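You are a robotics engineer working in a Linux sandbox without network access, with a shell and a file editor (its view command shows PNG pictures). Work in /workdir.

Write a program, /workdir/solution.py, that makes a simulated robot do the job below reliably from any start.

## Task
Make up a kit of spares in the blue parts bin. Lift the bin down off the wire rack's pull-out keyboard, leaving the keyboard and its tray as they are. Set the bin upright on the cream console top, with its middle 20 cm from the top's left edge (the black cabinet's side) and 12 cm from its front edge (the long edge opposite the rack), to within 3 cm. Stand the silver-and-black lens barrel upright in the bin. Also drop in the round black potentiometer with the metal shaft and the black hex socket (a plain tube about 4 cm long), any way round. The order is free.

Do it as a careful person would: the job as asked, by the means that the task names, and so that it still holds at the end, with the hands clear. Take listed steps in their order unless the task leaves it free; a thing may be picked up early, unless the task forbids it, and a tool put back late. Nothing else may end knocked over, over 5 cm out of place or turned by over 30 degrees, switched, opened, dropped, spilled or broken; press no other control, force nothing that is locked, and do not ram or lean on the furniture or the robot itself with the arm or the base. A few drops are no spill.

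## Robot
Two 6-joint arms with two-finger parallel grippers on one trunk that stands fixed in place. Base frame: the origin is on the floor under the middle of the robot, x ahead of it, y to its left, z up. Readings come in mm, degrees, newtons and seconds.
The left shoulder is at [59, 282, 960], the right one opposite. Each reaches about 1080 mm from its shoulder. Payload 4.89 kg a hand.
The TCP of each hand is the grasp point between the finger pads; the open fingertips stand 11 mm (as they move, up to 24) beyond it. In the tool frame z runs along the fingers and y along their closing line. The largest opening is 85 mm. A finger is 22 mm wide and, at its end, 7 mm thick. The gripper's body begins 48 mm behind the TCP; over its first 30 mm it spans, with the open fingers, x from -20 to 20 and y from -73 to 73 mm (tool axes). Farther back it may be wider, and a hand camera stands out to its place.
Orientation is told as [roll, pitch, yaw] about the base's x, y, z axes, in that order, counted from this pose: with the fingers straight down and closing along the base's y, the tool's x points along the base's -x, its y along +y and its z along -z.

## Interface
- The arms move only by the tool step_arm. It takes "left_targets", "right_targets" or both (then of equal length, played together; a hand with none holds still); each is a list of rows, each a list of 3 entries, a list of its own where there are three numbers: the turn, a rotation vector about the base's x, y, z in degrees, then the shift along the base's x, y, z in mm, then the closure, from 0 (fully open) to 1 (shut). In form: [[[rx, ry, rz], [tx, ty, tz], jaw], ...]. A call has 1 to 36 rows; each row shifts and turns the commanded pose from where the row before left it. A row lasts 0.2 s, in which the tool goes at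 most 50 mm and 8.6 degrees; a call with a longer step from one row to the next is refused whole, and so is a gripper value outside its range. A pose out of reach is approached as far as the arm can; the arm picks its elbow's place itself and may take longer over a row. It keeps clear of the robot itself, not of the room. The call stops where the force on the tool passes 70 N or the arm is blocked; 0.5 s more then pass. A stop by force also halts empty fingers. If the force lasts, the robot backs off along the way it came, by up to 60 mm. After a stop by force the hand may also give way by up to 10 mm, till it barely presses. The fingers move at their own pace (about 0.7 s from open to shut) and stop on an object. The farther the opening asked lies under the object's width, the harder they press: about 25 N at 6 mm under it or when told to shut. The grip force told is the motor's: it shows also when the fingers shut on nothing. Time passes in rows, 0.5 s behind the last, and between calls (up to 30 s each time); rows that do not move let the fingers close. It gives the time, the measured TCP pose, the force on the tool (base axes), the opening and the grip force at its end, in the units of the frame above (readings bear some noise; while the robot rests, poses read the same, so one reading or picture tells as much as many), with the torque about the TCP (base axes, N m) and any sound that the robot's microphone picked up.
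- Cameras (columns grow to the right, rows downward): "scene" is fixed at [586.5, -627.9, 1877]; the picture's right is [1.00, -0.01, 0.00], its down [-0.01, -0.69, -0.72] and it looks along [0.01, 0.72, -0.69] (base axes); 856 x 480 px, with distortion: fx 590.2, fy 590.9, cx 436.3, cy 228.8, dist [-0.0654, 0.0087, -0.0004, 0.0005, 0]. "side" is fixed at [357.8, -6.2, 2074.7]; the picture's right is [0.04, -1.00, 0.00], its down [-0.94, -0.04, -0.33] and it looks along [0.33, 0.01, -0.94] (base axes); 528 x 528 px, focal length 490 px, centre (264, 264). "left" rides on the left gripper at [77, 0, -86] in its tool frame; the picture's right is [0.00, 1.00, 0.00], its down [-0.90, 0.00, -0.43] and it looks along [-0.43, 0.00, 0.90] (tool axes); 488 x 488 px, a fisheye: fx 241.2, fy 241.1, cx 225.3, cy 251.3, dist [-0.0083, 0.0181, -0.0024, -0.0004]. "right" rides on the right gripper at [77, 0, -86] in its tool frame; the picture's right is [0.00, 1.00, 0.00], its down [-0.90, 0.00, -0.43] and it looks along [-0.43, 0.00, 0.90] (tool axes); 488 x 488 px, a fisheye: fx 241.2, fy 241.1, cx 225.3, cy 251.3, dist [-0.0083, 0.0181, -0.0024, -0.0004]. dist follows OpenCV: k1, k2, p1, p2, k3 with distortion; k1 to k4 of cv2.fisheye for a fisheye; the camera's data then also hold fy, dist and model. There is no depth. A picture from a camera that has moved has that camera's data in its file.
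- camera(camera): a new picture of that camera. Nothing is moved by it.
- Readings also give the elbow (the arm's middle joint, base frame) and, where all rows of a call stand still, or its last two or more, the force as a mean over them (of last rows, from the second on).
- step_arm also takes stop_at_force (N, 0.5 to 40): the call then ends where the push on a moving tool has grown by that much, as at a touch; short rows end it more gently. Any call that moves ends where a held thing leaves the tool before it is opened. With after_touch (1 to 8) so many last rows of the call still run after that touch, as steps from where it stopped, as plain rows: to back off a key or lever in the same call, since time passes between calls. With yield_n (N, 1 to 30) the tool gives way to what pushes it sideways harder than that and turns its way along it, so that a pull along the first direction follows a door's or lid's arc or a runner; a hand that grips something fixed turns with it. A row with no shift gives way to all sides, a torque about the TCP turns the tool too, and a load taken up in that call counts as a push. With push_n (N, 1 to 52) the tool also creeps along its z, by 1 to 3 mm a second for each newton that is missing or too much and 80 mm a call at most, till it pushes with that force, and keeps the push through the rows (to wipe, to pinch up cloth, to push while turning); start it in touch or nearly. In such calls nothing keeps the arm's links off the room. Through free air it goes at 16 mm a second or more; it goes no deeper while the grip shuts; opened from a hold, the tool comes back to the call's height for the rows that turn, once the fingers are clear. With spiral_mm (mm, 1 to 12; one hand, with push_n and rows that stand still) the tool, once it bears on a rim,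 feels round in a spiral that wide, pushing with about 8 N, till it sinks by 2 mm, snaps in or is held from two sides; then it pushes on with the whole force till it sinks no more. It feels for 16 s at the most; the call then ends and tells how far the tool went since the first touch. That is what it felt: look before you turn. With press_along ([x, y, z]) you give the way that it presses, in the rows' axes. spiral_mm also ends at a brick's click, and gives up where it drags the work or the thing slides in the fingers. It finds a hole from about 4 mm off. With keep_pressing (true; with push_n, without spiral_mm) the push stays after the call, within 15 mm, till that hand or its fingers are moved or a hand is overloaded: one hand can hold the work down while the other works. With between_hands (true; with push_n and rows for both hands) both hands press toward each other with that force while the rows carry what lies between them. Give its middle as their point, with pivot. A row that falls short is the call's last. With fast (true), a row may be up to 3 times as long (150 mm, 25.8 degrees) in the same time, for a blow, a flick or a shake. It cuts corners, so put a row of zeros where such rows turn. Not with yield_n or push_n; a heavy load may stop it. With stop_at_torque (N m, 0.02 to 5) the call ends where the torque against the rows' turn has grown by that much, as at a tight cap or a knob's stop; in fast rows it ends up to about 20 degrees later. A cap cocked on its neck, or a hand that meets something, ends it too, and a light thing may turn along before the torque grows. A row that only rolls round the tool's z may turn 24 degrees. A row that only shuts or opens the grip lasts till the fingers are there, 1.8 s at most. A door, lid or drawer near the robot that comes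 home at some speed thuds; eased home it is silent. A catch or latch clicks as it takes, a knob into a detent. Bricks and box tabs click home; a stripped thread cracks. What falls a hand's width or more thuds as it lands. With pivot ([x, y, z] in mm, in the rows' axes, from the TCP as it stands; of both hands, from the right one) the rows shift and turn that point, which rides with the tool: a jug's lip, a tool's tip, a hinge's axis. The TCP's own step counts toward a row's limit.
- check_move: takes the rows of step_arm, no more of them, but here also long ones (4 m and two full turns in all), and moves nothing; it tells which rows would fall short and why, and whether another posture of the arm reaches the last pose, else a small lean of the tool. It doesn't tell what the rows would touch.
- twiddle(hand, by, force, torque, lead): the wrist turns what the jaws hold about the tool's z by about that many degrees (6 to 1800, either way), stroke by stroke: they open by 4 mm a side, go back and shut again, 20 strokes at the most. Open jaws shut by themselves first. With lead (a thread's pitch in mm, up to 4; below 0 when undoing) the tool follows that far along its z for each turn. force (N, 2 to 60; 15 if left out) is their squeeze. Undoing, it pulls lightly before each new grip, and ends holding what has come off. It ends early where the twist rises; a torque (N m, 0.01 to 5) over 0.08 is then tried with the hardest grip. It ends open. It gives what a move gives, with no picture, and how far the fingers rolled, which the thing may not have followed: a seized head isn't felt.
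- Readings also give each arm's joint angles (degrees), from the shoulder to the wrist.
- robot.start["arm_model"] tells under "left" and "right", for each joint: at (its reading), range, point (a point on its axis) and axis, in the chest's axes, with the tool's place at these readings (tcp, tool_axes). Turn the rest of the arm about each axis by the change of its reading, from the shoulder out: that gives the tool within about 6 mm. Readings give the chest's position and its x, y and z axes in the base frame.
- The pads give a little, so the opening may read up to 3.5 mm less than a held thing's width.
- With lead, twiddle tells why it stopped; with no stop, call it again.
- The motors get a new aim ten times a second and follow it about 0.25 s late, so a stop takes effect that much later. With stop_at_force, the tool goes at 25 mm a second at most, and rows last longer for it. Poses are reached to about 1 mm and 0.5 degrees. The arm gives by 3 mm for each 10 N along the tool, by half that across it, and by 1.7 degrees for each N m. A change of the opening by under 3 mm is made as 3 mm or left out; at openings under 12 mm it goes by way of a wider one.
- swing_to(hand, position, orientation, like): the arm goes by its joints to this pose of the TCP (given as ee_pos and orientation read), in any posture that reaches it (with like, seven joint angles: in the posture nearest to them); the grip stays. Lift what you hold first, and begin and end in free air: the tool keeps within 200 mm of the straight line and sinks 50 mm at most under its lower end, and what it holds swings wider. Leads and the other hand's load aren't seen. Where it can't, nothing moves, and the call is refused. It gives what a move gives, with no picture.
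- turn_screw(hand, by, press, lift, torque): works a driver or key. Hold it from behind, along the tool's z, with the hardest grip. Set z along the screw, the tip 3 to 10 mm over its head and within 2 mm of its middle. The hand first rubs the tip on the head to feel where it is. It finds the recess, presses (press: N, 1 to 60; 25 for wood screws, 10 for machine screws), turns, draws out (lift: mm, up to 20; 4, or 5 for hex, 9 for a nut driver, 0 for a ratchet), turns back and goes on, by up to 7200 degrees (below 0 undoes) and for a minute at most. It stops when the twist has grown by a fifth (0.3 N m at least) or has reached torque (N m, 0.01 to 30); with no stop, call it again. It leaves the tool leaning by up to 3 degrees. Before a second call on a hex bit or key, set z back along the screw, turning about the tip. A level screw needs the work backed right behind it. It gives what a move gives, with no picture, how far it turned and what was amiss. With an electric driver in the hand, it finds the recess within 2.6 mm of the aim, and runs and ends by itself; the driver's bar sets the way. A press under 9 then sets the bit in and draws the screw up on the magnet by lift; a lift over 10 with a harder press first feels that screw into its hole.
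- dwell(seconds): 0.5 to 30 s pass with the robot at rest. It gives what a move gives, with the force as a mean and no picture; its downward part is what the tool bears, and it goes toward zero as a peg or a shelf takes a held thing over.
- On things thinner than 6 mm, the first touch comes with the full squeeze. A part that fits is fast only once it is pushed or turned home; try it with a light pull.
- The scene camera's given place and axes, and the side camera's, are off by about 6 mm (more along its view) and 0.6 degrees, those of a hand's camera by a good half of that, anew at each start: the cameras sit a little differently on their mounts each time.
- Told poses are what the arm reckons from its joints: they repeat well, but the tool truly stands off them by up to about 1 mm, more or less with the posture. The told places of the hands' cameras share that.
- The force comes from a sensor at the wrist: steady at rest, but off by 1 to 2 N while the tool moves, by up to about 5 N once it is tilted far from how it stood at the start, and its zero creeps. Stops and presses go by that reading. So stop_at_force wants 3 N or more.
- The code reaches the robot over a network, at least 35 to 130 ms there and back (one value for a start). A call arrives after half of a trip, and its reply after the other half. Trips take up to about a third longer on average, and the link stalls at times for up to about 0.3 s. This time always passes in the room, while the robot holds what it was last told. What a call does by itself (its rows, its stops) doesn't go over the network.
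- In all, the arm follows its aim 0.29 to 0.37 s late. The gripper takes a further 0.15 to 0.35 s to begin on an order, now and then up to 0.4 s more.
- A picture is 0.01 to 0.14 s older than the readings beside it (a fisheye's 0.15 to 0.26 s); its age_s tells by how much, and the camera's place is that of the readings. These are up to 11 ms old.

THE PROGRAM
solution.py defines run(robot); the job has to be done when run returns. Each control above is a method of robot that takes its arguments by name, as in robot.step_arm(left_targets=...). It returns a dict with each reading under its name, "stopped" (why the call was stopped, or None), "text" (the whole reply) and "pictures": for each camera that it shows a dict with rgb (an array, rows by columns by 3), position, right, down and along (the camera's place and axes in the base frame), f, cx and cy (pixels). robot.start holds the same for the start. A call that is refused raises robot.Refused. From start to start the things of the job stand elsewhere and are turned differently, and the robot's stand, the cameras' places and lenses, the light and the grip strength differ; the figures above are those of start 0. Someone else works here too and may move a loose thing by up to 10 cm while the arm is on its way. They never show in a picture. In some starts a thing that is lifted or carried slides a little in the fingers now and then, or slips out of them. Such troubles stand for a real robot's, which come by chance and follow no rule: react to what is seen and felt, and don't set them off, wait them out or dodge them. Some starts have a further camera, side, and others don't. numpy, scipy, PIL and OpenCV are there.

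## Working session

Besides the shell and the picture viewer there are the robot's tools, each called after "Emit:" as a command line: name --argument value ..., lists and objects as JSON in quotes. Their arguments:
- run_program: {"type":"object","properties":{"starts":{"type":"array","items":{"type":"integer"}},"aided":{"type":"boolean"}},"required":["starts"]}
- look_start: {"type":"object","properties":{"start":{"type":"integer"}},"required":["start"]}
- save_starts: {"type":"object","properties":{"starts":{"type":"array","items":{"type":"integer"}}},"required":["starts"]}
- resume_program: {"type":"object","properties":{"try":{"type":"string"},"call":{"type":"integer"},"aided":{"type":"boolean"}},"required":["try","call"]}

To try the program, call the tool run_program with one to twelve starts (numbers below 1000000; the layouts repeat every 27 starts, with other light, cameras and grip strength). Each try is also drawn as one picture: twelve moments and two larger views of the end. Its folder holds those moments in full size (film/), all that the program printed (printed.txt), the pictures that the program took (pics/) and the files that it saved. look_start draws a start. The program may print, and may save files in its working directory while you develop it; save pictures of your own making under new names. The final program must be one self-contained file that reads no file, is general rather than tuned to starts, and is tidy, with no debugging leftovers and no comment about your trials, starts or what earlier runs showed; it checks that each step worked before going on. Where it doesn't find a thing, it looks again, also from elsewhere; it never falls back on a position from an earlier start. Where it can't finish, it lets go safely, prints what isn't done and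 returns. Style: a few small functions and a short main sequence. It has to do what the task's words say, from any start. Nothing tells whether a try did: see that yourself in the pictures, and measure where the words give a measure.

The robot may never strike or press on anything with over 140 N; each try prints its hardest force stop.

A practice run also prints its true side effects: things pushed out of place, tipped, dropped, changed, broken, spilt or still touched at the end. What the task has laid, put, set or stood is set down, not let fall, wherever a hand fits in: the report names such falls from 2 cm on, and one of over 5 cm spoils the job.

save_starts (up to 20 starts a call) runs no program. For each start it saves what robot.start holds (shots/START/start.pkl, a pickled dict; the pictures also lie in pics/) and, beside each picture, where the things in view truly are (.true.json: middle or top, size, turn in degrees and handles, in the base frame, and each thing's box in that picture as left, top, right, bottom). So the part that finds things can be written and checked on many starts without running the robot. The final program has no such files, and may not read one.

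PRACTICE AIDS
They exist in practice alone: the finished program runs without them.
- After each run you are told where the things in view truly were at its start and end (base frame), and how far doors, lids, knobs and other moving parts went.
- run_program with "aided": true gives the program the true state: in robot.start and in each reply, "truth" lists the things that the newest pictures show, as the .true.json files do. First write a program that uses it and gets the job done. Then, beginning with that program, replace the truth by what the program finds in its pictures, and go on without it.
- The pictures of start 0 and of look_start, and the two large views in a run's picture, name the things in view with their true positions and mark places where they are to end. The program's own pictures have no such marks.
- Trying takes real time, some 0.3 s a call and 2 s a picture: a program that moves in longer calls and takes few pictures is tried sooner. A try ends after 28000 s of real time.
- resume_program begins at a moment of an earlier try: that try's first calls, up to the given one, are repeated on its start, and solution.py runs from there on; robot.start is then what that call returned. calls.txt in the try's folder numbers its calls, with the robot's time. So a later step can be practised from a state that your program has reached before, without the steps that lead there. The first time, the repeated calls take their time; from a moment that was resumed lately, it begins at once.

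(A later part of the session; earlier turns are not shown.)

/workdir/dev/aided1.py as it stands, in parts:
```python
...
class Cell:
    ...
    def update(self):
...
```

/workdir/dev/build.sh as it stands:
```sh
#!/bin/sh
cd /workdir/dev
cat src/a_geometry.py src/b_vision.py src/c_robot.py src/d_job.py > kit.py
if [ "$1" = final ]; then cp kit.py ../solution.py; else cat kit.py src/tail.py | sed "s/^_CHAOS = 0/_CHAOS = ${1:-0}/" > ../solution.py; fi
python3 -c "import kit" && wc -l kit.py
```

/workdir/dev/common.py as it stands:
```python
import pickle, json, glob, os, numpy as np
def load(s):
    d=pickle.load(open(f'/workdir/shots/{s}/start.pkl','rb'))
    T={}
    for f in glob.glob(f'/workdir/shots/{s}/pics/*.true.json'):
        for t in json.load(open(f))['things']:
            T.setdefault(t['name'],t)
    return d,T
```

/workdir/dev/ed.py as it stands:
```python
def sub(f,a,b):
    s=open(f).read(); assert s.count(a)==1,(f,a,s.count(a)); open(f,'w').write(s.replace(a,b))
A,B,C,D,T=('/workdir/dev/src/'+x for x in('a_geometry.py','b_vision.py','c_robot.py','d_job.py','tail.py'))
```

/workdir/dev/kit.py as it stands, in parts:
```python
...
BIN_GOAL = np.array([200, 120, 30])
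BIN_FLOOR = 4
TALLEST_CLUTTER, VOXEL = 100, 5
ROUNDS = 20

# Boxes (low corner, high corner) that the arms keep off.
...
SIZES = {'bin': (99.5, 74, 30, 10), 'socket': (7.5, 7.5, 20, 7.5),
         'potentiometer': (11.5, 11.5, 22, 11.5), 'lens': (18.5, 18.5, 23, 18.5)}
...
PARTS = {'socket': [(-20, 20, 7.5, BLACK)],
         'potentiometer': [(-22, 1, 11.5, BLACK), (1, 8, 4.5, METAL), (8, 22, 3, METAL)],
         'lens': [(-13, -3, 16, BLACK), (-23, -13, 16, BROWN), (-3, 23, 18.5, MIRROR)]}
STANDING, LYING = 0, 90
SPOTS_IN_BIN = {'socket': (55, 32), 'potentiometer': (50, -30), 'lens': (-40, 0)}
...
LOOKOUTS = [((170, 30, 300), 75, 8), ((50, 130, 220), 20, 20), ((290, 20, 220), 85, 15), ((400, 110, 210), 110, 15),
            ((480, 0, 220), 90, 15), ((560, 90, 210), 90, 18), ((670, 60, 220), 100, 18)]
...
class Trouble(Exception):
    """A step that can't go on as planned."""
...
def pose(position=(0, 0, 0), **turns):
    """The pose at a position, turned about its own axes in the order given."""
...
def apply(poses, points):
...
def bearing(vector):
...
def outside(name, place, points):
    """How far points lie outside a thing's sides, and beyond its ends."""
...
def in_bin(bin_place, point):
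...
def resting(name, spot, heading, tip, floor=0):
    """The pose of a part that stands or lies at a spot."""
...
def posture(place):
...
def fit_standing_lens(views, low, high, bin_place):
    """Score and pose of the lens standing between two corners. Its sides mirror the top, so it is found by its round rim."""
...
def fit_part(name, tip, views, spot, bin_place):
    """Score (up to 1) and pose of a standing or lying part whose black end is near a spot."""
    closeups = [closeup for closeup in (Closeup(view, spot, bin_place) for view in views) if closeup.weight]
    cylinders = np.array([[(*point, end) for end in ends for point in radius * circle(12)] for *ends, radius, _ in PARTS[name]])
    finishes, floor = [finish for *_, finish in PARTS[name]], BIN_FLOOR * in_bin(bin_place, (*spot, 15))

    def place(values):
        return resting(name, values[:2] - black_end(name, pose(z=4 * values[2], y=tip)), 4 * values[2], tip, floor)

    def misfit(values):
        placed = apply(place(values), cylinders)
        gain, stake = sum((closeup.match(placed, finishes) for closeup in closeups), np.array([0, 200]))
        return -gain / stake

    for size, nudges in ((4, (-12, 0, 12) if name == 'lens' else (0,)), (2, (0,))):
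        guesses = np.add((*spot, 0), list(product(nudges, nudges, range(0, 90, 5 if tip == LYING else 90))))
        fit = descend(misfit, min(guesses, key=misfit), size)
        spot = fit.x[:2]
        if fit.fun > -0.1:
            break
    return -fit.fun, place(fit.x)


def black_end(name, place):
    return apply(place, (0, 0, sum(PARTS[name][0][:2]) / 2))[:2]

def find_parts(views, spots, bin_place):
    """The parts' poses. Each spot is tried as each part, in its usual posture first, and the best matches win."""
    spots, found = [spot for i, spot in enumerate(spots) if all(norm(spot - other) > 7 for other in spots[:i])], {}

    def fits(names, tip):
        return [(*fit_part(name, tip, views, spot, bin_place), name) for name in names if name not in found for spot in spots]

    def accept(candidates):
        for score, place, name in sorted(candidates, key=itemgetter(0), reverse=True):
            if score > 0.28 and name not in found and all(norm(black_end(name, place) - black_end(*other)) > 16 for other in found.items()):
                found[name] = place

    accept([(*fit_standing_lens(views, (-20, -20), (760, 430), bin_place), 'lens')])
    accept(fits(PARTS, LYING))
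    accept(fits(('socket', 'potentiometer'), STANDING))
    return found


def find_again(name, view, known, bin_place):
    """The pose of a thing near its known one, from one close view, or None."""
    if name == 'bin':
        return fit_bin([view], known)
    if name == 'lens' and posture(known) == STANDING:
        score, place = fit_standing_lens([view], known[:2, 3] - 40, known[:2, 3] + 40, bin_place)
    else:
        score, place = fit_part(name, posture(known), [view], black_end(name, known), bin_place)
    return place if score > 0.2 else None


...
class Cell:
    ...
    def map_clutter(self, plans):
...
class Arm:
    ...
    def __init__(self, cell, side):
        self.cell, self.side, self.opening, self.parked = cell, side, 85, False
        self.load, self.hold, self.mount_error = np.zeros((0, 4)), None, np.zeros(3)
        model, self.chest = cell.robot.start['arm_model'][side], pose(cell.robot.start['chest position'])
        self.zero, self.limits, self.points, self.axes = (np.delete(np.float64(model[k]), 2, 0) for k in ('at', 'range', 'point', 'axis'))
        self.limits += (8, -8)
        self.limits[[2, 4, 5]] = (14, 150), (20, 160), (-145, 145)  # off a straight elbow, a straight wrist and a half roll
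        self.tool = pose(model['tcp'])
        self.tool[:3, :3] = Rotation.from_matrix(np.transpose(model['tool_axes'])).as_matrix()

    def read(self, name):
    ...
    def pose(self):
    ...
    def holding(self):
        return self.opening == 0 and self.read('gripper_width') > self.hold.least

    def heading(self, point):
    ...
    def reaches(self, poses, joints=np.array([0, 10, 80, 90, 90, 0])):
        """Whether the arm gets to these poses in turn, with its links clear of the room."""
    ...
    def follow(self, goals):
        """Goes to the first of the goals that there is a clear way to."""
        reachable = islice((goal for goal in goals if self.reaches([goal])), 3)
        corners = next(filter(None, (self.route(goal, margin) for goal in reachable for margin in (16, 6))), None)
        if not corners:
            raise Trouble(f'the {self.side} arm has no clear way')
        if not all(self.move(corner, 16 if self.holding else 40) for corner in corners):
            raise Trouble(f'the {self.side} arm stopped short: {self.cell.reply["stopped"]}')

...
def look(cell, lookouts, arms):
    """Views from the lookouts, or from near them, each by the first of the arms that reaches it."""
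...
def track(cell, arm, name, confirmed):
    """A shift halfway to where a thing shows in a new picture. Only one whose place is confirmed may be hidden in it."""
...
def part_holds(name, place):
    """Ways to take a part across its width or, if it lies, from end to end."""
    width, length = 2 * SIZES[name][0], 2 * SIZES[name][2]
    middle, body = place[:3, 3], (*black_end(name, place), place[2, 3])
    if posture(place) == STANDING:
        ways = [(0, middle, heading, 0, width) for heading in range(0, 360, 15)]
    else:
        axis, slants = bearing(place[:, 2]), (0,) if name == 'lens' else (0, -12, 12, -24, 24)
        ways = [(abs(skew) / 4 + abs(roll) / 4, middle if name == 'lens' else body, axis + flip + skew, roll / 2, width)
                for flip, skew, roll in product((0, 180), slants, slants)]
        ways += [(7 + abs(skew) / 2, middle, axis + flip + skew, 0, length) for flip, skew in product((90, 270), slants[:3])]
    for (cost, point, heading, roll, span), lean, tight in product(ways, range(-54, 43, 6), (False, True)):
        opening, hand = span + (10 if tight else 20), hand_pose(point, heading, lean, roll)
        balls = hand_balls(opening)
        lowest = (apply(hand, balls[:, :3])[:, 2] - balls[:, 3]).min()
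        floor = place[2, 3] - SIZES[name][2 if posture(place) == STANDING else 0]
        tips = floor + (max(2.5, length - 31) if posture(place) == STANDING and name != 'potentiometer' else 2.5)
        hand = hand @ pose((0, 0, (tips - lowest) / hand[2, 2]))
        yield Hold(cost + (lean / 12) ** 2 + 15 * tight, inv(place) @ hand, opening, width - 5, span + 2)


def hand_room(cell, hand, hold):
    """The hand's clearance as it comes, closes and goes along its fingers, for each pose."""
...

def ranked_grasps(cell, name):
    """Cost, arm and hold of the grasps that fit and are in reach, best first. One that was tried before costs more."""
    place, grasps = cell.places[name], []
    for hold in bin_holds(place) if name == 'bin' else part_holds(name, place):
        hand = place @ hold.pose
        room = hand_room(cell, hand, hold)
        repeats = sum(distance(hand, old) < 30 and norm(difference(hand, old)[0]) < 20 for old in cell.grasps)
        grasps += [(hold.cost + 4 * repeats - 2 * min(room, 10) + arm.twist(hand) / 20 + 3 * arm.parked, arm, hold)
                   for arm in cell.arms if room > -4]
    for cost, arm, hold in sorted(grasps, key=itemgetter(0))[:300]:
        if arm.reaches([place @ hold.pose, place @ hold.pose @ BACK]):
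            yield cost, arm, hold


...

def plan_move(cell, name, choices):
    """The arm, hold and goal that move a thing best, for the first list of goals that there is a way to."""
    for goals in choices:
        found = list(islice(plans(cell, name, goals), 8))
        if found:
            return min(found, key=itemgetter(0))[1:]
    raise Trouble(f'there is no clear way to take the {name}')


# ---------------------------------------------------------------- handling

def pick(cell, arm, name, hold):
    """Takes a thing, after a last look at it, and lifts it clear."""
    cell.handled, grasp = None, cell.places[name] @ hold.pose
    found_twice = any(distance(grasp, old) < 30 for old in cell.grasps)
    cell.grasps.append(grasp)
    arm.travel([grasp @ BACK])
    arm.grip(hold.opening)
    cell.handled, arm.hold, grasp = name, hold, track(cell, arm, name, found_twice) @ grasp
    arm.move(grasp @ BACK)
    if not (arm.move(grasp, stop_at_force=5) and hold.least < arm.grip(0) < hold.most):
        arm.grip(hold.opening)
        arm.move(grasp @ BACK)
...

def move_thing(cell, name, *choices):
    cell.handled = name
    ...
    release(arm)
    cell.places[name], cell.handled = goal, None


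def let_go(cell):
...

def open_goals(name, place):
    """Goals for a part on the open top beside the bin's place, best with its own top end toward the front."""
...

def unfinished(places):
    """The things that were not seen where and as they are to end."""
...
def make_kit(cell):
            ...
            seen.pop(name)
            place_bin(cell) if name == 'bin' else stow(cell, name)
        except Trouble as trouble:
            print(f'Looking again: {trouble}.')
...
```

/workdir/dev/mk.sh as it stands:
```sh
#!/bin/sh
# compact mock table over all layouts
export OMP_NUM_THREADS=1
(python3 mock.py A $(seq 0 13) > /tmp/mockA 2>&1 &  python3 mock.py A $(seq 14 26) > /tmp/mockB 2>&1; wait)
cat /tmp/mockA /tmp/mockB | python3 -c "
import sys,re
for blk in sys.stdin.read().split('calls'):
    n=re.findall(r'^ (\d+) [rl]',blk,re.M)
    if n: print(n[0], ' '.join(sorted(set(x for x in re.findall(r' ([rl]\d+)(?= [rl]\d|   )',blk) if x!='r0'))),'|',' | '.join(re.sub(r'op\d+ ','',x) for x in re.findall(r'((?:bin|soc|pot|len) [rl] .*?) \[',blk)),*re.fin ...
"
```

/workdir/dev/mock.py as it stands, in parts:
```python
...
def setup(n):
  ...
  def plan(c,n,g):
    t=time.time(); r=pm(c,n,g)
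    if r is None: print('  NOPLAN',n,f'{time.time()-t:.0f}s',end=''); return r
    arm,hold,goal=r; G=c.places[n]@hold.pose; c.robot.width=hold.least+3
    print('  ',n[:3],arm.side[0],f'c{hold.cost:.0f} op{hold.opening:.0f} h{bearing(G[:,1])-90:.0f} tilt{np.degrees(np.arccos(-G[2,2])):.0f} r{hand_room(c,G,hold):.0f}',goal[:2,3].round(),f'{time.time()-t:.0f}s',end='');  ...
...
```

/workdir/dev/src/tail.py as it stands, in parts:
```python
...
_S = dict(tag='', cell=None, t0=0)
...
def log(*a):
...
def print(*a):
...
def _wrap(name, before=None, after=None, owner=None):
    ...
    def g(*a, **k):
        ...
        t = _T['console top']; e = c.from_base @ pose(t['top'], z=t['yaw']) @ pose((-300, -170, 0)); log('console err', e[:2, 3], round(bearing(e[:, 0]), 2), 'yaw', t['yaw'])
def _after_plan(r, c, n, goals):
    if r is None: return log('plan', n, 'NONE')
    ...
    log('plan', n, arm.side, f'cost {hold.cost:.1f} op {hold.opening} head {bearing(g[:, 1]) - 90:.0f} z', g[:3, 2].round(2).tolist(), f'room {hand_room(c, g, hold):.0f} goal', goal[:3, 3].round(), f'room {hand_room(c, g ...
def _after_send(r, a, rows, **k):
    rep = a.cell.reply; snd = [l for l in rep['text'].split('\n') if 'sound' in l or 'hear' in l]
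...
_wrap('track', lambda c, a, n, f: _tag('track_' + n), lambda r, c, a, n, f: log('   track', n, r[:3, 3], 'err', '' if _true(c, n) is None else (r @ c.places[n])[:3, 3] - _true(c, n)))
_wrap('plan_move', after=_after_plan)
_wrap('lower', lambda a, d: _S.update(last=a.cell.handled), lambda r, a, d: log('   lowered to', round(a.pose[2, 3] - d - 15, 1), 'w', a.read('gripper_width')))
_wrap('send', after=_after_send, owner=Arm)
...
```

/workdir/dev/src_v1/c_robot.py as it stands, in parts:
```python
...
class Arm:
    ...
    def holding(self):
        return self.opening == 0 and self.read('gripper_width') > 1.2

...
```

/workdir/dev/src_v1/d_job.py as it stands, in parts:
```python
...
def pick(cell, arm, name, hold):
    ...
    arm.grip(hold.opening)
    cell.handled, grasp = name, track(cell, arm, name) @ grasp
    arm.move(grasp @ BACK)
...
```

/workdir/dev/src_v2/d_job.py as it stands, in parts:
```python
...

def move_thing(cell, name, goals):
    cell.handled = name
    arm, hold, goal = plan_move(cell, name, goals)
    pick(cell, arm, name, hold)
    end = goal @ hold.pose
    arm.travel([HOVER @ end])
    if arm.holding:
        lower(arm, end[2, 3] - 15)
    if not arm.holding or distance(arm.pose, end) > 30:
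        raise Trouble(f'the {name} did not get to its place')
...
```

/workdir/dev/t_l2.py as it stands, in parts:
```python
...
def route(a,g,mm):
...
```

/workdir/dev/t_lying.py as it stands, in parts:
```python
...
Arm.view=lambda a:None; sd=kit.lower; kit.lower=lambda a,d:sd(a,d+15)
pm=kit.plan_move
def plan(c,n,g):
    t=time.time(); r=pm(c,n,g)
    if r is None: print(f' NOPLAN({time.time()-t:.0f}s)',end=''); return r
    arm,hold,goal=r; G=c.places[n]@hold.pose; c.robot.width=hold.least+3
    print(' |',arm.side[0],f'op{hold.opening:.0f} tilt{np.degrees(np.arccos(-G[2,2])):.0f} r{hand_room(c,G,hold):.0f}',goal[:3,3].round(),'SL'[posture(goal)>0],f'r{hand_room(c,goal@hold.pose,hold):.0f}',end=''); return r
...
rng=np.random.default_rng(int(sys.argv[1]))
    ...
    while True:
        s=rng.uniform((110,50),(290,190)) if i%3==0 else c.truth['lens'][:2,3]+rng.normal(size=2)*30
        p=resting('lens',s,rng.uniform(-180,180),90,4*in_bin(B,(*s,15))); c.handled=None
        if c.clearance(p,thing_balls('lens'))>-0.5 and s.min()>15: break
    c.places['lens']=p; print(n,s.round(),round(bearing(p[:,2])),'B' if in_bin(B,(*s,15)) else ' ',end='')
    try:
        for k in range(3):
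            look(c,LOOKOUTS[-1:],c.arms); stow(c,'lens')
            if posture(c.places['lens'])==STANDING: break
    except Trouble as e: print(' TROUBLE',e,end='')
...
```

View /workdir/v/m0.jpg

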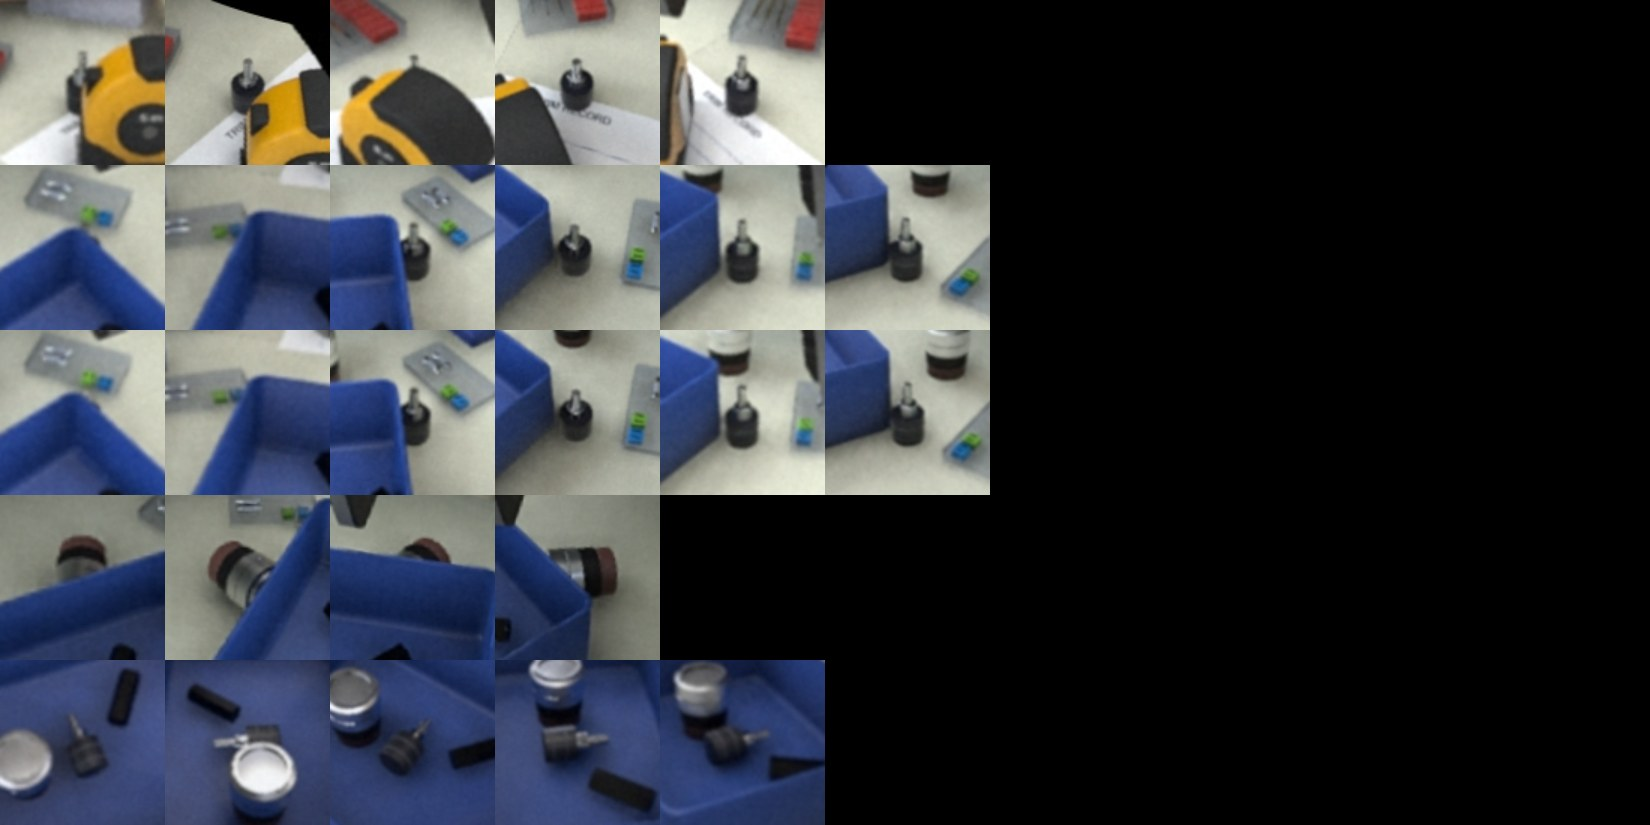

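```bash
cd /workdir/dev; python3 - <<'E'
from ed import *
s=open(B).read(); i=s.index('def find_parts'); j=s.index('def find_again')
s=s[:i]+'''def find_parts(views, spots, bin_place):
    """The parts' poses. Each spot is tried as each part in each posture, and the best matches win."""
    spots = [spot for i, spot in enumerate(spots) if all(norm(spot - other) > 7 for other in spots[:i])]
    score, lens = fit_standing_lens(views, (-20, -20), (760, 430), bin_place)
    found = {'lens': lens} if score > MATCH else {}
    kinds = [(name, tip) for name in PARTS.keys() - found.keys() for tip in (LYING, STANDING) if (name, tip) != ('lens', STANDING)]
    fits = [(*fit_part(name, tip, views, spot, bin_place), name) for name, tip in kinds for spot in spots]
    for score, place, name in sorted(fits, key=itemgetter(0), reverse=True):
        apart = all(norm(black_end(name, place) - black_end(*other)) > 16 for other in found.items())
        if score > MATCH and name not in found and apart:
            found[name] = place
    return found


'''+s[j:]
open(B,'w').write(s)
sub(B,"""    return -fit.fun, place(fit.x)


def black_end""","""    return -fit.fun * (1.1 if tip == STANDING else 1), place(fit.x)  # standing, it has no heading to fit with


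def black_end""")
sub(A,"ROUNDS = 20\n","MATCH = 0.28  # the score from which a part counts as found\nROUNDS = 20\n")
sub(C,"self.load, self.hold, self.mount_error = np.zeros((0, 4)), None, np.zeros(3)","self.load, self.mount_error = np.zeros((0, 4)), np.zeros(3)")
sub(C,"self.read('gripper_width') > self.hold.least","self.read('gripper_width') > 1.2")
sub(D,"cell.handled, arm.hold, grasp = name, hold, track(","cell.handled, grasp = name, track(")
sub(D,"opening, width - 5, span + 2)","opening, span - 5, span + 2)")
s=open(D).read(); i=s.index('def plan_move'); j=s.index('# ---------------------------------------------------------------- handling')
s=s[:i]+s[j:]
i=s.index('def move_thing'); j=s.index("    pick(cell, arm, name, hold)\n    end")
s=s[:i]+'''def move_thing(cell, name, goals):
    """Sets a thing down at the best of the goals, and tells whether there was a way to."""
    cell.handled = name
    options = list(islice(plans(cell, name, goals), 8))
    if not options:
        cell.handled = None
        return False
    _, arm, hold, goal = min(options, key=itemgetter(0))
'''+s[j:]
s=s.replace("""    cell.places[name], cell.handled = goal, None
""","""    cell.places[name], cell.handled = goal, None
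    return True
""")
i=s.index('def open_goals'); j=s.index('def unfinished')
s=s[:i]+'''def bin_goals(xs, ys):
    return [(np.hypot(x, y), pose(BIN_GOAL + (x, y, 0), z=turn)) for x, y, turn in product(xs, ys, (0, 180))]


def set_aside(cell, name):
    """Moves a part to the open top beside the bin's place; if it lies, with its own top end toward the front."""
    tip = posture(cell.places[name])
    return move_thing(cell, name, [(np.hypot(x - 400, y - 100) / 20 + max(abs(turn), 40) / 10, resting(name, (x, y), turn - 90, tip))
                                   for x, y, turn in product(range(360, 640, 40), range(60, 240, 40), range(-180, 180, 20))])


def place_bin(cell):
    """Sets the bin on its place, or first moves a part that lies there aside."""
    for name in PARTS.keys() & cell.places.keys():
        middle = cell.places[name][:3, 3]
        if outside('bin', pose(BIN_GOAL), middle)[0] < SIZES[name][0] - 5 and not in_bin(cell.places['bin'], middle):
            return set_aside(cell, name)
    return move_thing(cell, 'bin', bin_goals(range(-12, 13, 4), range(-12, 13, 4)))


def free_from_bin(cell, name):
    """If the bin hems a part in, moves it away and the part aside."""
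    middle = cell.places[name][:3, 3]
    goals = [(cost / 10 - min(outside('bin', end, middle)[0], 70), end) for cost, end in bin_goals(range(-80, 81, 40), (-35, 0, 35))]
    return 0 < outside('bin', cell.places['bin'], middle)[0] < 50 and move_thing(cell, 'bin', goals) and set_aside(cell, name)


def stow(cell, name):
    """Sets a part in the bin, apart from the others and the lens stood up; or else first where it is better to take."""
    level = pose(cell.places['bin'][:3, 3], z=(bearing(cell.places['bin'][:, 0]) + 90) % 180 - 90)
    tip = STANDING if name == 'lens' else posture(cell.places[name])
    goals = [(norm(np.subtract(spot, SPOTS_IN_BIN[name])) / 8, resting(name, apply(level, (*spot, 0))[:2], heading, tip, BIN_FLOOR))
             for *spot, heading in product(range(-60, 61, 20), range(-30, 31, 30), range(0, 360, 20))]
    return move_thing(cell, name, goals) or set_aside(cell, name) or free_from_bin(cell, name)


'''+s[j:]
open(D,'w').write(s)
sub(D,"""            place_bin(cell) if name == 'bin' else stow(cell, name)
""","""            if not (place_bin(cell) if name == 'bin' else stow(cell, name)):
                raise Trouble(f'there is no clear way to take the {name}')
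""")
s=open(T).read(); i=s.index('def _after_plan'); j=s.index('def _after_send')
s=s[:i]+'''_plans = plans
def plans(c, n, goals):
    o = list(islice(_plans(c, n, goals), 8))
    if not o: log('plan', n, 'NONE'); return o
    _, arm, hold, goal = min(o, key=itemgetter(0)); g = c.places[n] @ hold.pose
    log('plan', n, arm.side, f'cost {hold.cost:.1f} op {hold.opening} head {bearing(g[:, 1]) - 90:.0f} z', g[:3, 2].round(2).tolist(), f'room {hand_room(c, g, hold):.0f} goal', goal[:3, 3].round(), f'room {hand_room(c, goal @ hold.pose, hold):.0f} cpu {_tm.process_time() - _S["t0"]:.0f}')
    return o
'''+s[j:]
s=s.replace("_wrap('plan_move', after=_after_plan)\n","")
open(T,'w').write(s)
for f in('mock.py','t_lying.py'):
    s=open(f).read().replace('kit.plan_move','kit.plans').replace('r=pm(c,n,g)','o=list(islice(pm(c,n,g),8)); r=min(o,key=itemgetter(0))[1:] if o else None').replace("end=''); return r\n    arm","end=''); return o\n    arm")
    s=s.replace("s',end=''); return r\n  kit.plans","s',end=''); return o\n  kit.plans").replace("end=''); return r\nkit.plans","end=''); return o\nkit.plans")
    open(f,'w').write(s)
s=open('t_lying.py').read()
s=s.replace("if i%3==0 else c.truth['lens'][:2,3]+rng.normal(size=2)*30","if i%3==9 else rng.uniform((150,10),(335,235))").replace("and s.min()>15: break","and s.min()>15 and not in_bin(B,(*s,15)): break")
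s=s.replace("range(3):\n            look(c,LOOKOUTS[-1:],c.arms); stow(c,'lens')","range(5):\n            look(c,LOOKOUTS[-1:],c.arms)\n            if not (place_bin(c) if 'bin' in unfinished(c.places) else stow(c,'lens')): print(' FAIL',end=''); break")
s=s.replace("if posture(c.places['lens'])==STANDING: break","if not unfinished(c.places): break\n            if n_bin(c): pass")
s=s.replace("rng=np","def n_bin(c):\n    P=c.places['bin']; c.places.update(socket=resting('socket',P[:2,3]+(50,30),10,90,4),potentiometer=resting('potentiometer',P[:2,3]+(40,-25),10,90,4))\nrng=np")
s=s.replace("if not unfinished(c.places): break\n            if n_bin(c): pass","n_bin(c)\n            if not unfinished(c.places): break")
open('t_lying.py','w').write(s)
E
./build.sh final; export OMP_NUM_THREADS=1; (timeout 570 python3 t_lying.py 1 12 > /tmp/a & timeout 570 python3 t_lying.py 2 12 > /tmp/b; wait); cat /tmp/a /tmp/b | sed 's/\[400. 100.  18.\]/A/g; s/\[140. 120.  27.\]/B/; s/\[160. 120.  27.\]/C/; s/NOPLAN([0-9]*s)/x/g; s/ tilt/ t/g; s/\.//g' | cut -c1-220
```

```text
954 kit.py
12 [326  42] 162   x | r op57 t0 r11 A L r11 x | r op57 t0 r11 A L r11 x | r op57 t0 r11 A L r11 x | r op57 t24 r12 A L r12 x | r op57 t0 r11 A L r11
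13 [240 231] 166   x | r op66 t12 r-2 A L r10 | r op57 t42 r9 C S r5
2 [329 126] -138   x x | l op36 t0 r15 [120 120  30] S r34 | r op57 t0 r11 A L r11 | l op36 t0 r15 [200 120  30] S r19 | r op57 t42 r12 C S r5
19 [320  19] 10   | r op57 t54 r-2 [180 120  27] S r7
23 [328  44] -6   | r op57 t42 r12 C S r5
12 [304  24] 117   x | r op57 t0 r11 A L r11 | r op57 t42 r12 C S r5
12 [222 229] 45   x x | l op36 t0 r15 [120  85  30] S r34 | r op57 t18 r11 A L r11 | l op36 t0 r15 [204 116  30] S r11 | r op57 t42 r12 [164 116  27] S r5
4 [223 222] -108   x x | l op36 t0 r15 [120  85  30] S r34 | r op57 t12 r11 A L r11 | l op36 t0 r15 [204 116  30] S r11 x | r op57 t0 r11 A L r11 x | r op57 t0 r11 A L r11 x | r op57 t24 r12 A L r12
0 [206 235] -86   x | r op57 t18 r4 A L r11 | r op57 t42 r12 C S r5
26 [263  18] -113   | r op57 t42 r-1 C S r5
9 [327 189] 62   x | r op56 t18 r-4 A L r13 | r op57 t42 r12 C S r5
18 [306 221] -172   x x | l op36 t0 r15 [120 120  30] S r34 | r op66 t30 r-4 A L r11 | l op36 t0 r15 [200 120  30] S r19 | r op57 t42 r9 C S r5
22 [329 164] -39   | r op47 t42 r-3 C S r8
7 [330 143] 96   x | r op66 t6 r10 A L r10 | r op57 t42 r9 C S r5
21 [161 231] -19   x | r op56 t12 r-4 A L r13 | r op57 t42 r12 C S r5
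10 [209  21] -40   x x | r op36 t0 r34 [120 155  30] S r34 | r op57 t0 r11 A L r11 | l op36 t0 r15 [200 120  30] S r34 | r op57 t42 r12 C S r5
26 [328  23] -105   | r op57 t42 r1 C S r5
9 [317 205] 106   x | r op66 t18 r-1 A L r11 | r op57 t42 r9 C S r5
6 [331 148] -149   x | r op57 t12 r-4 A L r11 | r op57 t42 r12 C S r5
1 [330 146] 168   x | r op57 t12 r9 A L r11 | r op57 t42 r12 C S r5
21 [255 226] 76   x x | l op36 t0 r15 [120  85  30] S r34 | r op57 t18 r11 A L r11 | l op36 t0 r15 [204 116  30] S r11 | r op57 t42 r12 [164 116  27] S r5
1 [287 229] -84   x | r op57 t12 r3 A L r11 | r op57 t42 r12 C S r5
5 [326  45] 6   | r op57 t42 r4 C S r5
7 [288  19] 72   x | r op57 t18 r1 A L r11 | r op57 t42 r12 C S r5
```

```bash
cd /workdir/dev; cat > t_l3.py <<'E'
from mock import *
kit.clutter_heights=fake_heights
for n in map(int,sys.argv[1:]):
    m,c=setup(n); B=pose(BIN_GOAL)
    c.places=dict(bin=B,socket=resting('socket',(250,150),10,90,4),potentiometer=resting('potentiometer',(240,95),10,90,4)); c.map_clutter([1]); c.handled='lens'
    goals=[(0,resting('lens',(x,y),h,0,4)) for x,y,h in product((140,160,180),(120,),range(0,360,20))]
    o=''
    for turn in range(-80,81,20):
        c.places['lens']=resting('lens',(400,100),turn-90,90); p=next(plans(c,'lens',goals),None); o+=p[1].side[0] if p else '.'
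    print(n,o,'shoulder heading',[round(a.heading(np.array([400,100,0]))) for a in c.arms],flush=True)
E
export OMP_NUM_THREADS=1; (timeout 570 python3 t_l3.py 0 1 2 3 4 5 6 7 8 9 10 11 12 13 > /tmp/a & timeout 570 python3 t_l3.py 14 15 16 17 18 19 20 21 22 23 24 25 26 > /tmp/b; wait); paste /tmp/a /tmp/b
```

```text
0 r.rrrrrrr shoulder heading [72, 4]	14 r.rrrrrrr shoulder heading [77, 8]
1 r.rrrrrrr shoulder heading [76, 5]	15 r.rrrrrrr shoulder heading [72, 4]
2 r.rrrrrrr shoulder heading [75, 1]	16 r.rrrrrrr shoulder heading [72, 4]
3 r.rrrrrrr shoulder heading [75, 1]	17 r.rrrrrrr shoulder heading [76, 5]
4 r....rrrr shoulder heading [78, 23]	18 r.rrrrrrr shoulder heading [76, 5]
5 r.rrrrrrr shoulder heading [80, 5]	19 r.rrrrrrr shoulder heading [75, 1]
6 r.rrrrrrr shoulder heading [80, 5]	20 r.rrrrrrr shoulder heading [73, 8]
7 r.rrrrrrr shoulder heading [76, 5]	21 r.rrrrrrr shoulder heading [80, 5]
8 r.rrrrrrr shoulder heading [81, 9]	22 r.rrrrrrr shoulder heading [75, 1]
9 r.rrrrrrr shoulder heading [75, 1]	23 r.rrrrrrr shoulder heading [75, 1]
10 r.rrrrrrr shoulder heading [73, 8]	24 r.rrrrrrr shoulder heading [76, 5]
11 r.rrrrrrr shoulder heading [80, 5]	25 r.rrrrrrr shoulder heading [77, 8]
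12 r....rrrr shoulder heading [78, 23]	26 r.rrrrrrr shoulder heading [81, 9]
13 r.rrrrrrr shoulder heading [80, 1]	
```

```bash
cd /workdir/dev; python3 - <<'E'
from ed import *
sub(D,"max(abs(turn), 40) / 10, resting(name, (x, y), turn - 90, tip))","max(abs(turn), 20) / 10, resting(name, (x, y), turn - 50, tip))")
sub(D,"with its own top end toward the front.","with its own top end to the front right.")
E
./build.sh final; export OMP_NUM_THREADS=1; (timeout 570 python3 t_lying.py 1 12 > /tmp/a & timeout 570 python3 t_lying.py 3 12 > /tmp/b; wait); cat /tmp/a /tmp/b | sed 's/\[400. 100.  18.\]/A/g; s/\[140. 120.  27.\]/B/; s/\[160. 120.  27.\]/C/; s/NOPLAN([0-9]*s)/x/g; s/ tilt/ t/g; s/\.//g; s/ op[0-9]* t[0-9]*//g' | cut -c1-150; ./build.sh 1
```

```text
954 kit.py
12 [326  42] 162   x | r r11 A L r11 | r r12 B S r2
13 [240 231] 166   x | r r-2 A L r10 | r r12 C S r5
2 [329 126] -138   x x | l r15 [120 120  30] S r34 | r r11 A L r11 | l r15 [200 120  30] S r19 | r r12 C S r5
19 [320  19] 10   | r r-2 [180 120  27] S r7
23 [328  44] -6   | r r12 C S r5
12 [304  24] 117   x | r r11 A L r11 | r r9 B S r2
12 [222 229] 45   x x | l r15 [120  85  30] S r34 | r r11 A L r11 | l r15 [204 116  30] S r11 | r r9 [144 116  27] S r2
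4 [223 222] -108   x x | l r15 [120  85  30] S r34 | r r11 A L r11 | l r15 [204 116  30] S r11 | r r12 [144 116  27] S r2
0 [206 235] -86   x | r r4 A L r11 | r r12 C S r5
26 [263  18] -113   | r r-1 C S r5
9 [327 189] 62   x | r r-4 A L r13 | r r9 B S r2
18 [306 221] -172   x x | l r15 [120 120  30] S r34 | r r-4 A L r11 | l r15 [200 120  30] S r19 | r r12 C S r5
21 [181 227] 45   x | l r-3 [360  60  18] L r13 | r r7 C S r5
2 [262 228] 103   x | r r-3 A L r11 TROUBLE the right arm has no clear way
9 [307 227] 75   x | r r-3 A L r11 | r r9 B S r2
21 [251 217] 23   x x | l r15 [120  85  30] S r34 | r r10 A L r10 | l r15 [204 116  30] S r11 | r r9 [144 116  27] S r2
19 [325 199] 88   x | r r3 [440  60  18] L r12 | r r12 C S r5
20 [322  65] -127   x | r r-4 A L r10 | r r9 B S r2
3 [323  38] -31   | r r12 C S r5
7 [292 221] 14   x x | l r15 [120 120  30] S r34 | r r3 A L r10 | l r15 [200 120  30] S r19 | r r9 B S r2
10 [312 227] -131   | r r-3 B S r3
0 [317 209] -132   | r r-2 B S r2
15 [297 226] 7   x | r r-2 A L r10 | r r9 B S r2
16 [229 222] -137   x x | l r15 [120  85  30] S r34 | l r11 A L r11 | l r15 [204 116  30] S r11 | r r12 [164 116  27] S r5
954 kit.py
```

```bash
cd /workdir/dev; python3 - <<'E'
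from ed import *
sub(D,"""def ranked_grasps(cell, name):""","""def beside_bin(cell, name):
    return 0 < outside('bin', cell.places['bin'], cell.places[name][:3, 3])[0] < 50


def ranked_grasps(cell, name):""")
sub(D,"""    place, grasps = cell.places[name], []
""","""    place, least_room, grasps = cell.places[name], 1 if beside_bin(cell, name) else -4, []
""")
sub(D,"for arm in cell.arms if room > -4]","for arm in cell.arms if room > least_room]")
sub(D,"return 0 < outside('bin', cell.places['bin'], middle)[0] < 50 and move_thing","return beside_bin(cell, name) and move_thing")
E
./build.sh final; export OMP_NUM_THREADS=1; (timeout 570 python3 t_lying.py 4 11 > /tmp/a & timeout 570 python3 t_lying.py 3 11 > /tmp/b; wait); cat /tmp/a /tmp/b | sed 's/\[400. 100.  18.\]/A/g; s/\[140. 120.  27.\]/B/; s/\[160. 120.  27.\]/C/; s/NOPLAN([0-9]*s)/x/g; s/ tilt/ t/g; s/\.//g; s/ op[0-9]* t[0-9]*//g' | cut -c1-150; ./build.sh 1
```

```text
958 kit.py
19 [245 230] -151   x x | l r15 [120  85  30] S r34 | r r12 A L r12 | l r15 [204 116  30] S r11 | r r9 [144 116  27] S r2
25 [296 231] -47   x x | l r15 [120 120  30] S r34 | r r7 A L r11 | l r15 [200 120  30] S r19 | r r9 B S r2
19 [322  50] 39   x | r r2 A L r10 | r r9 B S r2
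26 [280 222] 60   x x | l r15 [120 120  30] S r34 | r r10 A L r11 | l r15 [200 120  30] S r19 | r r9 B S r2
2 [327  89] -99   x | r r7 A L r10 | r r9 B S r2
3 [158 216] 13   x x | l r15 [120  85  30] S r34 | r r10 A L r10 | l r15 [204 116  30] S r11 | r r9 [144 116  27] S r2
1 [330 107] 0   | r r11 B S r2
22 [261 220] 32   x x | l r15 [120  85  30] S r34 | r r9 A L r10 | l r15 [204 116  30] S r11 | r r9 [144 116  27] S r2
20 [329 197] -53   x | r r8 A L r10 | r r9 B S r2
2 [195 227] -96   x | r r1 A L r13 TROUBLE the right arm has no clear way
6 [304 232] 74   x | r r2 A L r13 | r r9 B S r2
21 [181 227] 45   x x | l r15 [120  85  30] S r34 | r r4 A L r11 | l r15 [204 116  30] S r11 | r r9 [144 116  27] S r2
2 [262 228] 103   x x | l r15 [120  85  30] S r34 | r r11 A L r11 | l r15 [204 116  30] S r11 | r r9 [144 116  27] S r2
9 [307 227] 75   x x | l r15 [120 120  30] S r34 | r r-3 A L r11 | l r15 [200 120  30] S r19 | r r9 B S r2
21 [251 217] 23   x x | l r15 [120  85  30] S r34 | r r10 A L r10 | l r15 [204 116  30] S r11 | r r9 [144 116  27] S r2
19 [325 199] 88   x | r r3 [440  60  18] L r12 | r r12 C S r5
20 [322  65] -127   x x | l r15 [120 120  30] S r34 | r r11 A L r11 | l r15 [200 120  30] S r19 | r r12 C S r5
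3 [323  38] -31   | r r12 C S r5
7 [292 221] 14   x x | l r15 [120 120  30] S r34 | r r3 A L r10 | l r15 [200 120  30] S r19 | r r9 B S r2
10 [312 227] -131   x x | l r15 [120 120  30] S r34 | r r-0 A L r11 | l r15 [200 120  30] S r19 | r r12 C S r5
0 [317 209] -132   x | r r9 A L r11 | r r12 C S r5
15 [297 226] 7   x x | l r15 [120 120  30] S r34 | r r-2 A L r10 | l r15 [200 120  30] S r19 | r r9 B S r2
958 kit.py
```

```bash
cd /workdir/dev; python3 - <<'E'
from ed import *
sub(C,"""        reachable = islice((goal for goal in goals if self.reaches([goal])), 3)
        corners = next(filter(None, (self.route(goal, margin) for goal in reachable for margin in (16, 6))), None)
""","""        reachable = islice((goal for goal in goals if self.reaches([goal])), 3)
        corners = next(filter(None, (self.route(goal, margin) for margin, goal in product((16, 6, 1), reachable))), None)
""")
E
./build.sh final; export OMP_NUM_THREADS=1; python3 t_l2.py 2 195 227 -96 2>&1 | grep "^route\|Trouble" | cut -c1-90,175-; timeout 500 ./mk.sh | cut -c1-170 | sed 's/soc r c7 h-248 tilt13 r10 | pot r c11 h-221 tilt22 r9/=/';  ./build.sh 1
```

```text
958 kit.py
route 16 False [ 20.  119.1 570.9] head 45 -> [-170.9  358.1  460. ] 45 tw 11 [19.6, 12.5,
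route 16 False [ 267.9 -128.   571.2] head 45 -> [620.1 146.4 162. ] -240 tw 60 [19.9, 13.
route 16 False [620.1 146.4 162. ] head -240 -> [193.3 210.4  96.9] 84 tw 10 [ -1.2  30.6 
route 16 True [194.5 221.8  51.1] head 84 -> [400.4  99.  101.5] -250 tw 35 [ 37.8  28.5  
route 6 True [194.5 221.8  51.1] head 84 -> [400.4  99.  101.5] -250 tw 35 [ 37.8  28.5   
route 1 True [194.5 221.8  51.1] head 84 -> [400.4  99.  101.5] -250 tw 35 [ 37.8  28.5   
0 l0 r32 r76 | bin l c6 h0 tilt30 r6 | = | len r c0 h0 tilt0 r15
1 l0 r32 | bin l c5 h0 tilt25 r6 | = | len r c1 h90 tilt12 r6
2 l0 | bin r c10 h90 tilt34 r12 | = | len r c0 h75 tilt0 r24
3 l0 | bin r c10 h90 tilt34 r12 | = | len r c6 h90 tilt30 r22
4 l0 | bin r c5 h90 tilt10 r11 | = | len r c1 h90 tilt12 r5
5 l0 r32 | bin l c7 h90 tilt20 r11 | = | len r c6 h-255 tilt30 r16
6 l0 r32 | bin l c7 h90 tilt20 r11 | = | len r c1 h90 tilt12 r6
7 l0 r32 | bin l c5 h0 tilt25 r6 | = | len r c0 h75 tilt0 r13
8 l0 r76 | bin l c8 h90 tilt24 r11 | = | len r c0 h-240 tilt6 r11
9 l0 | bin r c10 h90 tilt34 r12 | = | len r c0 h75 tilt0 r24
10 l0 r76 | bin l c7 h0 tilt35 r6 | = | len r c0 h15 tilt0 r15
11 l0 r32 | bin l c7 h90 tilt20 r11 | = | len r c0 h90 tilt0 r11
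12 l0 | bin r c5 h90 tilt10 r11 | = | len r c0 h75 tilt0 r23
13 l0 | bin r c10 h90 tilt34 r12 | = | len r c0 h75 tilt0 r24
14 l0 r76 | bin l c5 h0 tilt25 r6 | = | len r c0 h75 tilt0 r15
15 l0 r32 r76 | bin l c6 h0 tilt30 r6 | = | len r c4 h90 tilt24 r16
16 l0 r32 r76 | bin l c6 h0 tilt30 r6 | = | len r c2 h90 tilt18 r7
17 l0 r32 | bin l c5 h0 tilt25 r6 | = | len r c0 h75 tilt0 r24
18 l0 r32 | bin l c5 h0 tilt25 r6 | = | len r c0 h75 tilt0 r24
19 l0 | bin r c10 h90 tilt34 r12 | = | len r c0 h60 tilt0 r24
20 l0 r76 | bin l c7 h0 tilt35 r6 | = | len r c6 h90 tilt30 r23
21 l0 r32 | bin l c7 h90 tilt20 r11 | = | len r c0 h75 tilt0 r24
22 l0 | bin r c10 h90 tilt34 r12 | = | len r c0 h75 tilt0 r16
23 l0 | bin r c10 h90 tilt34 r12 | = | len r c4 h90 tilt24 r10
24 l0 r32 | bin l c5 h0 tilt25 r6 | = | len l c0 h0 tilt0 r15
25 l0 r76 | bin l c5 h0 tilt25 r6 | = | len r c0 h75 tilt0 r24
26 l0 r76 | bin l c8 h90 tilt24 r11 | = | len l c0 h0 tilt0 r20
958 kit.py
```

```bash
cd /workdir/runs; awk '$2>381 && $2<392' 013_start70/calls.txt; echo; awk '$2>400 && $2<412' 013_start69/calls.txt; cd ../dev; ./build.sh
```

```text
180 381.5 s step_arm
181 383.0 s step_arm
182 384.8 s step_arm
183 387.6 s step_arm
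184 389.5 s step_arm
185 389.6 s camera

199 402.4 s step_arm
200 403.7 s step_arm
201 405.2 s step_arm
202 407.5 s step_arm
203 409.0 s step_arm
204 409.1 s camera
205 411.9 s step_arm
958 kit.py
```

Emit:
resume_program --try "013_start70" --call 183 --aided true

```text
start 70: the program ran to its end; ended at 736 s after 141 calls; force stops 0; side effects: none; picture: runs/014_start70/film.png
truly, at the start (base frame, mm): parts bin top [860.0, 83.0, 1240.0], turned -45.0 degrees; console top top [651.0, 14.0, 920.0], turned -45.0 degrees; focus lens middle [645.0, 110.0, 943.0], turned 34.0 degrees; ten turn potentiometer middle [914.0, -108.0, 931.0], turned -70.0 degrees; hex socket middle [864.0, -109.0, 927.0], turned 80.0 degrees; tape measure middle [782.0, -151.0, 958.0], turned -45.0 degrees; record sheet middle [778.0, -167.0, 920.0], its own corners [[669.0, -165.0, 920.0], [768.0, -275.0, 920.0], [887.0, -168.0, 920.0], [788.0, -58.0, 921.0]], 100% lying open
truly, at the end (base frame, mm): parts bin top [544.0, 54.0, 924.0], turned -45.0 degrees; console top top [651.0, 14.0, 920.0], turned -45.0 degrees; focus lens middle [512.0, 85.0, 947.0], turned -109.0 degrees; ten turn potentiometer middle [549.0, 6.0, 936.0], turned 75.0 degrees; hex socket middle [592.0, 48.0, 931.0], turned 3.0 degrees; right cabinet door middle [555.0, 730.0, 1331.0], turned to 0.0 degrees (shut 0.0, open 96.0); cabinet handle middle [410.0, 822.0, 1266.0], turned to -0.0 degrees (shut 0.0, open 80.0)
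truly, parts that move: tray keyboard space key slides from 0 (shut) to 3 (open) mm: -0 at the start, -0 to -0 on the way, -0 at the end; fuse case lid turns from 0 (shut) to 160 (open) degrees: -0 at the start, -0 to -0 on the way, -0 at the end; keyboard tray slides from 0 (shut) to 200 (open) mm: 200 at the start, 200 to 200 on the way, 200 at the end; tray keyboard escape key slides from 0 (shut) to 3 (open) mm: -0 at the start, -0 to -0 on the way, -0 at the end; tip box lid turns from 0 (shut) to 150 (open) degrees: -0 at the start, -0 to -0 on the way, -0 at the end; right cabinet door turns from 0 (shut) to 96 (open) degrees: 0 at the start, 0 to 0 on the way, 0 at the end; cabinet handle turns from 0 (shut) to 80 (open) degrees: -0 at the start, -0 to -0 on the way, -0 at the end; tweezer leg turns from 0 (shut) to 4 (open) degrees: -0 at the start, -0 to -0 on the way, -0 at the end
Looking again: the lens is not where it was.
The kit is made up.
```

Emit:
resume_program --try "013_start69" --call 203 --aided true

```text
start 69: the program ran to its end; ended at 560 s after 74 calls; force stops 0; side effects: none; picture: runs/015_start69/film.png
truly, at the start (base frame, mm): parts bin top [860.0, 82.0, 1240.0], turned -45.0 degrees; console top top [651.0, 14.0, 920.0], turned -45.0 degrees; focus lens middle [658.0, 148.0, 943.0], turned 158.0 degrees; ten turn potentiometer middle [914.0, -108.0, 931.0], turned -70.0 degrees; hex socket middle [864.0, -109.0, 927.0], turned 80.0 degrees; tray keyboard escape key middle [788.0, 261.0, 1237.0], slid to -0.0 (shut 0.0, open 3.0); tray keyboard space key middle [810.0, 95.0, 1229.0], slid to -0.0 (shut 0.0, open 3.0); monitor menu button middle [843.0, 337.0, 1372.0], slid to -0.0 (shut 0.0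, open 2.0); monitor minus button middle [860.0, 320.0, 1372.0], slid to -0.0 (shut 0.0, open 2.0); monitor plus button middle [878.0, 302.0, 1372.0], slid to -0.0 (shut 0.0, open 2.0); monitor size button middle [896.0, 284.0, 1372.0], slid to -0.0 (shut 0.0, open 2.0); steel tweezers middle [787.0, 254.0, 923.0], turned -45.0 degrees; tape measure middle [782.0, -151.0, 958.0], turned -45.0 degrees; tweezer leg middle [787.0, 261.0, 923.0], turned to -0.0 degrees (shut 0.0, open 4.0); keyboard tray middle [859.0, 54.0, 1195.0], slid to 200.0 (shut 0.0, open 200.0); black spudger middle [800.0, 276.0, 922.0], turned -34.0 degrees
truly, at the end (base frame, mm): parts bin top [545.0, 47.0, 924.0], turned -45.0 degrees; console top top [651.0, 14.0, 920.0], turned -45.0 degrees; focus lens middle [516.0, 73.0, 947.0], turned 166.0 degrees; ten turn potentiometer middle [562.0, 32.0, 946.0], turned -158.0 degrees; hex socket middle [605.0, 5.0, 931.0], turned 170.0 degrees; right cabinet door middle [555.0, 730.0, 1331.0], turned to 0.0 degrees (shut 0.0, open 96.0); cabinet handle middle [410.0, 822.0, 1266.0], turned to -0.0 degrees (shut 0.0, open 80.0)
truly, parts that move: tray keyboard escape key slides from 0 (shut) to 3 (open) mm: -0 at the start, -0 to -0 on the way, -0 at the end; tray keyboard space key slides from 0 (shut) to 3 (open) mm: -0 at the start, -0 to -0 on the way, -0 at the end; monitor menu button slides from 0 (shut) to 2 (open) mm: -0 at the start, -0 to -0 on the way, -0 at the end; monitor minus button slides from 0 (shut) to 2 (open) mm: -0 at the start, -0 to -0 on the way, -0 at the end; monitor plus button slides from 0 (shut) to 2 (open) mm: -0 at the start, -0 to -0 on the way, -0 at the end; monitor size button slides from 0 (shut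) to 2 (open) mm: -0 at the start, -0 to -0 on the way, -0 at the end; tweezer leg turns from 0 (shut) to 4 (open) degrees: -0 at the start, -0 to -0 on the way, -0 at the end; keyboard tray slides from 0 (shut) to 200 (open) mm: 200 at the start, 200 to 200 on the way, 200 at the end
Looking again: the potentiometer is not where it was.
The kit is made up.
```

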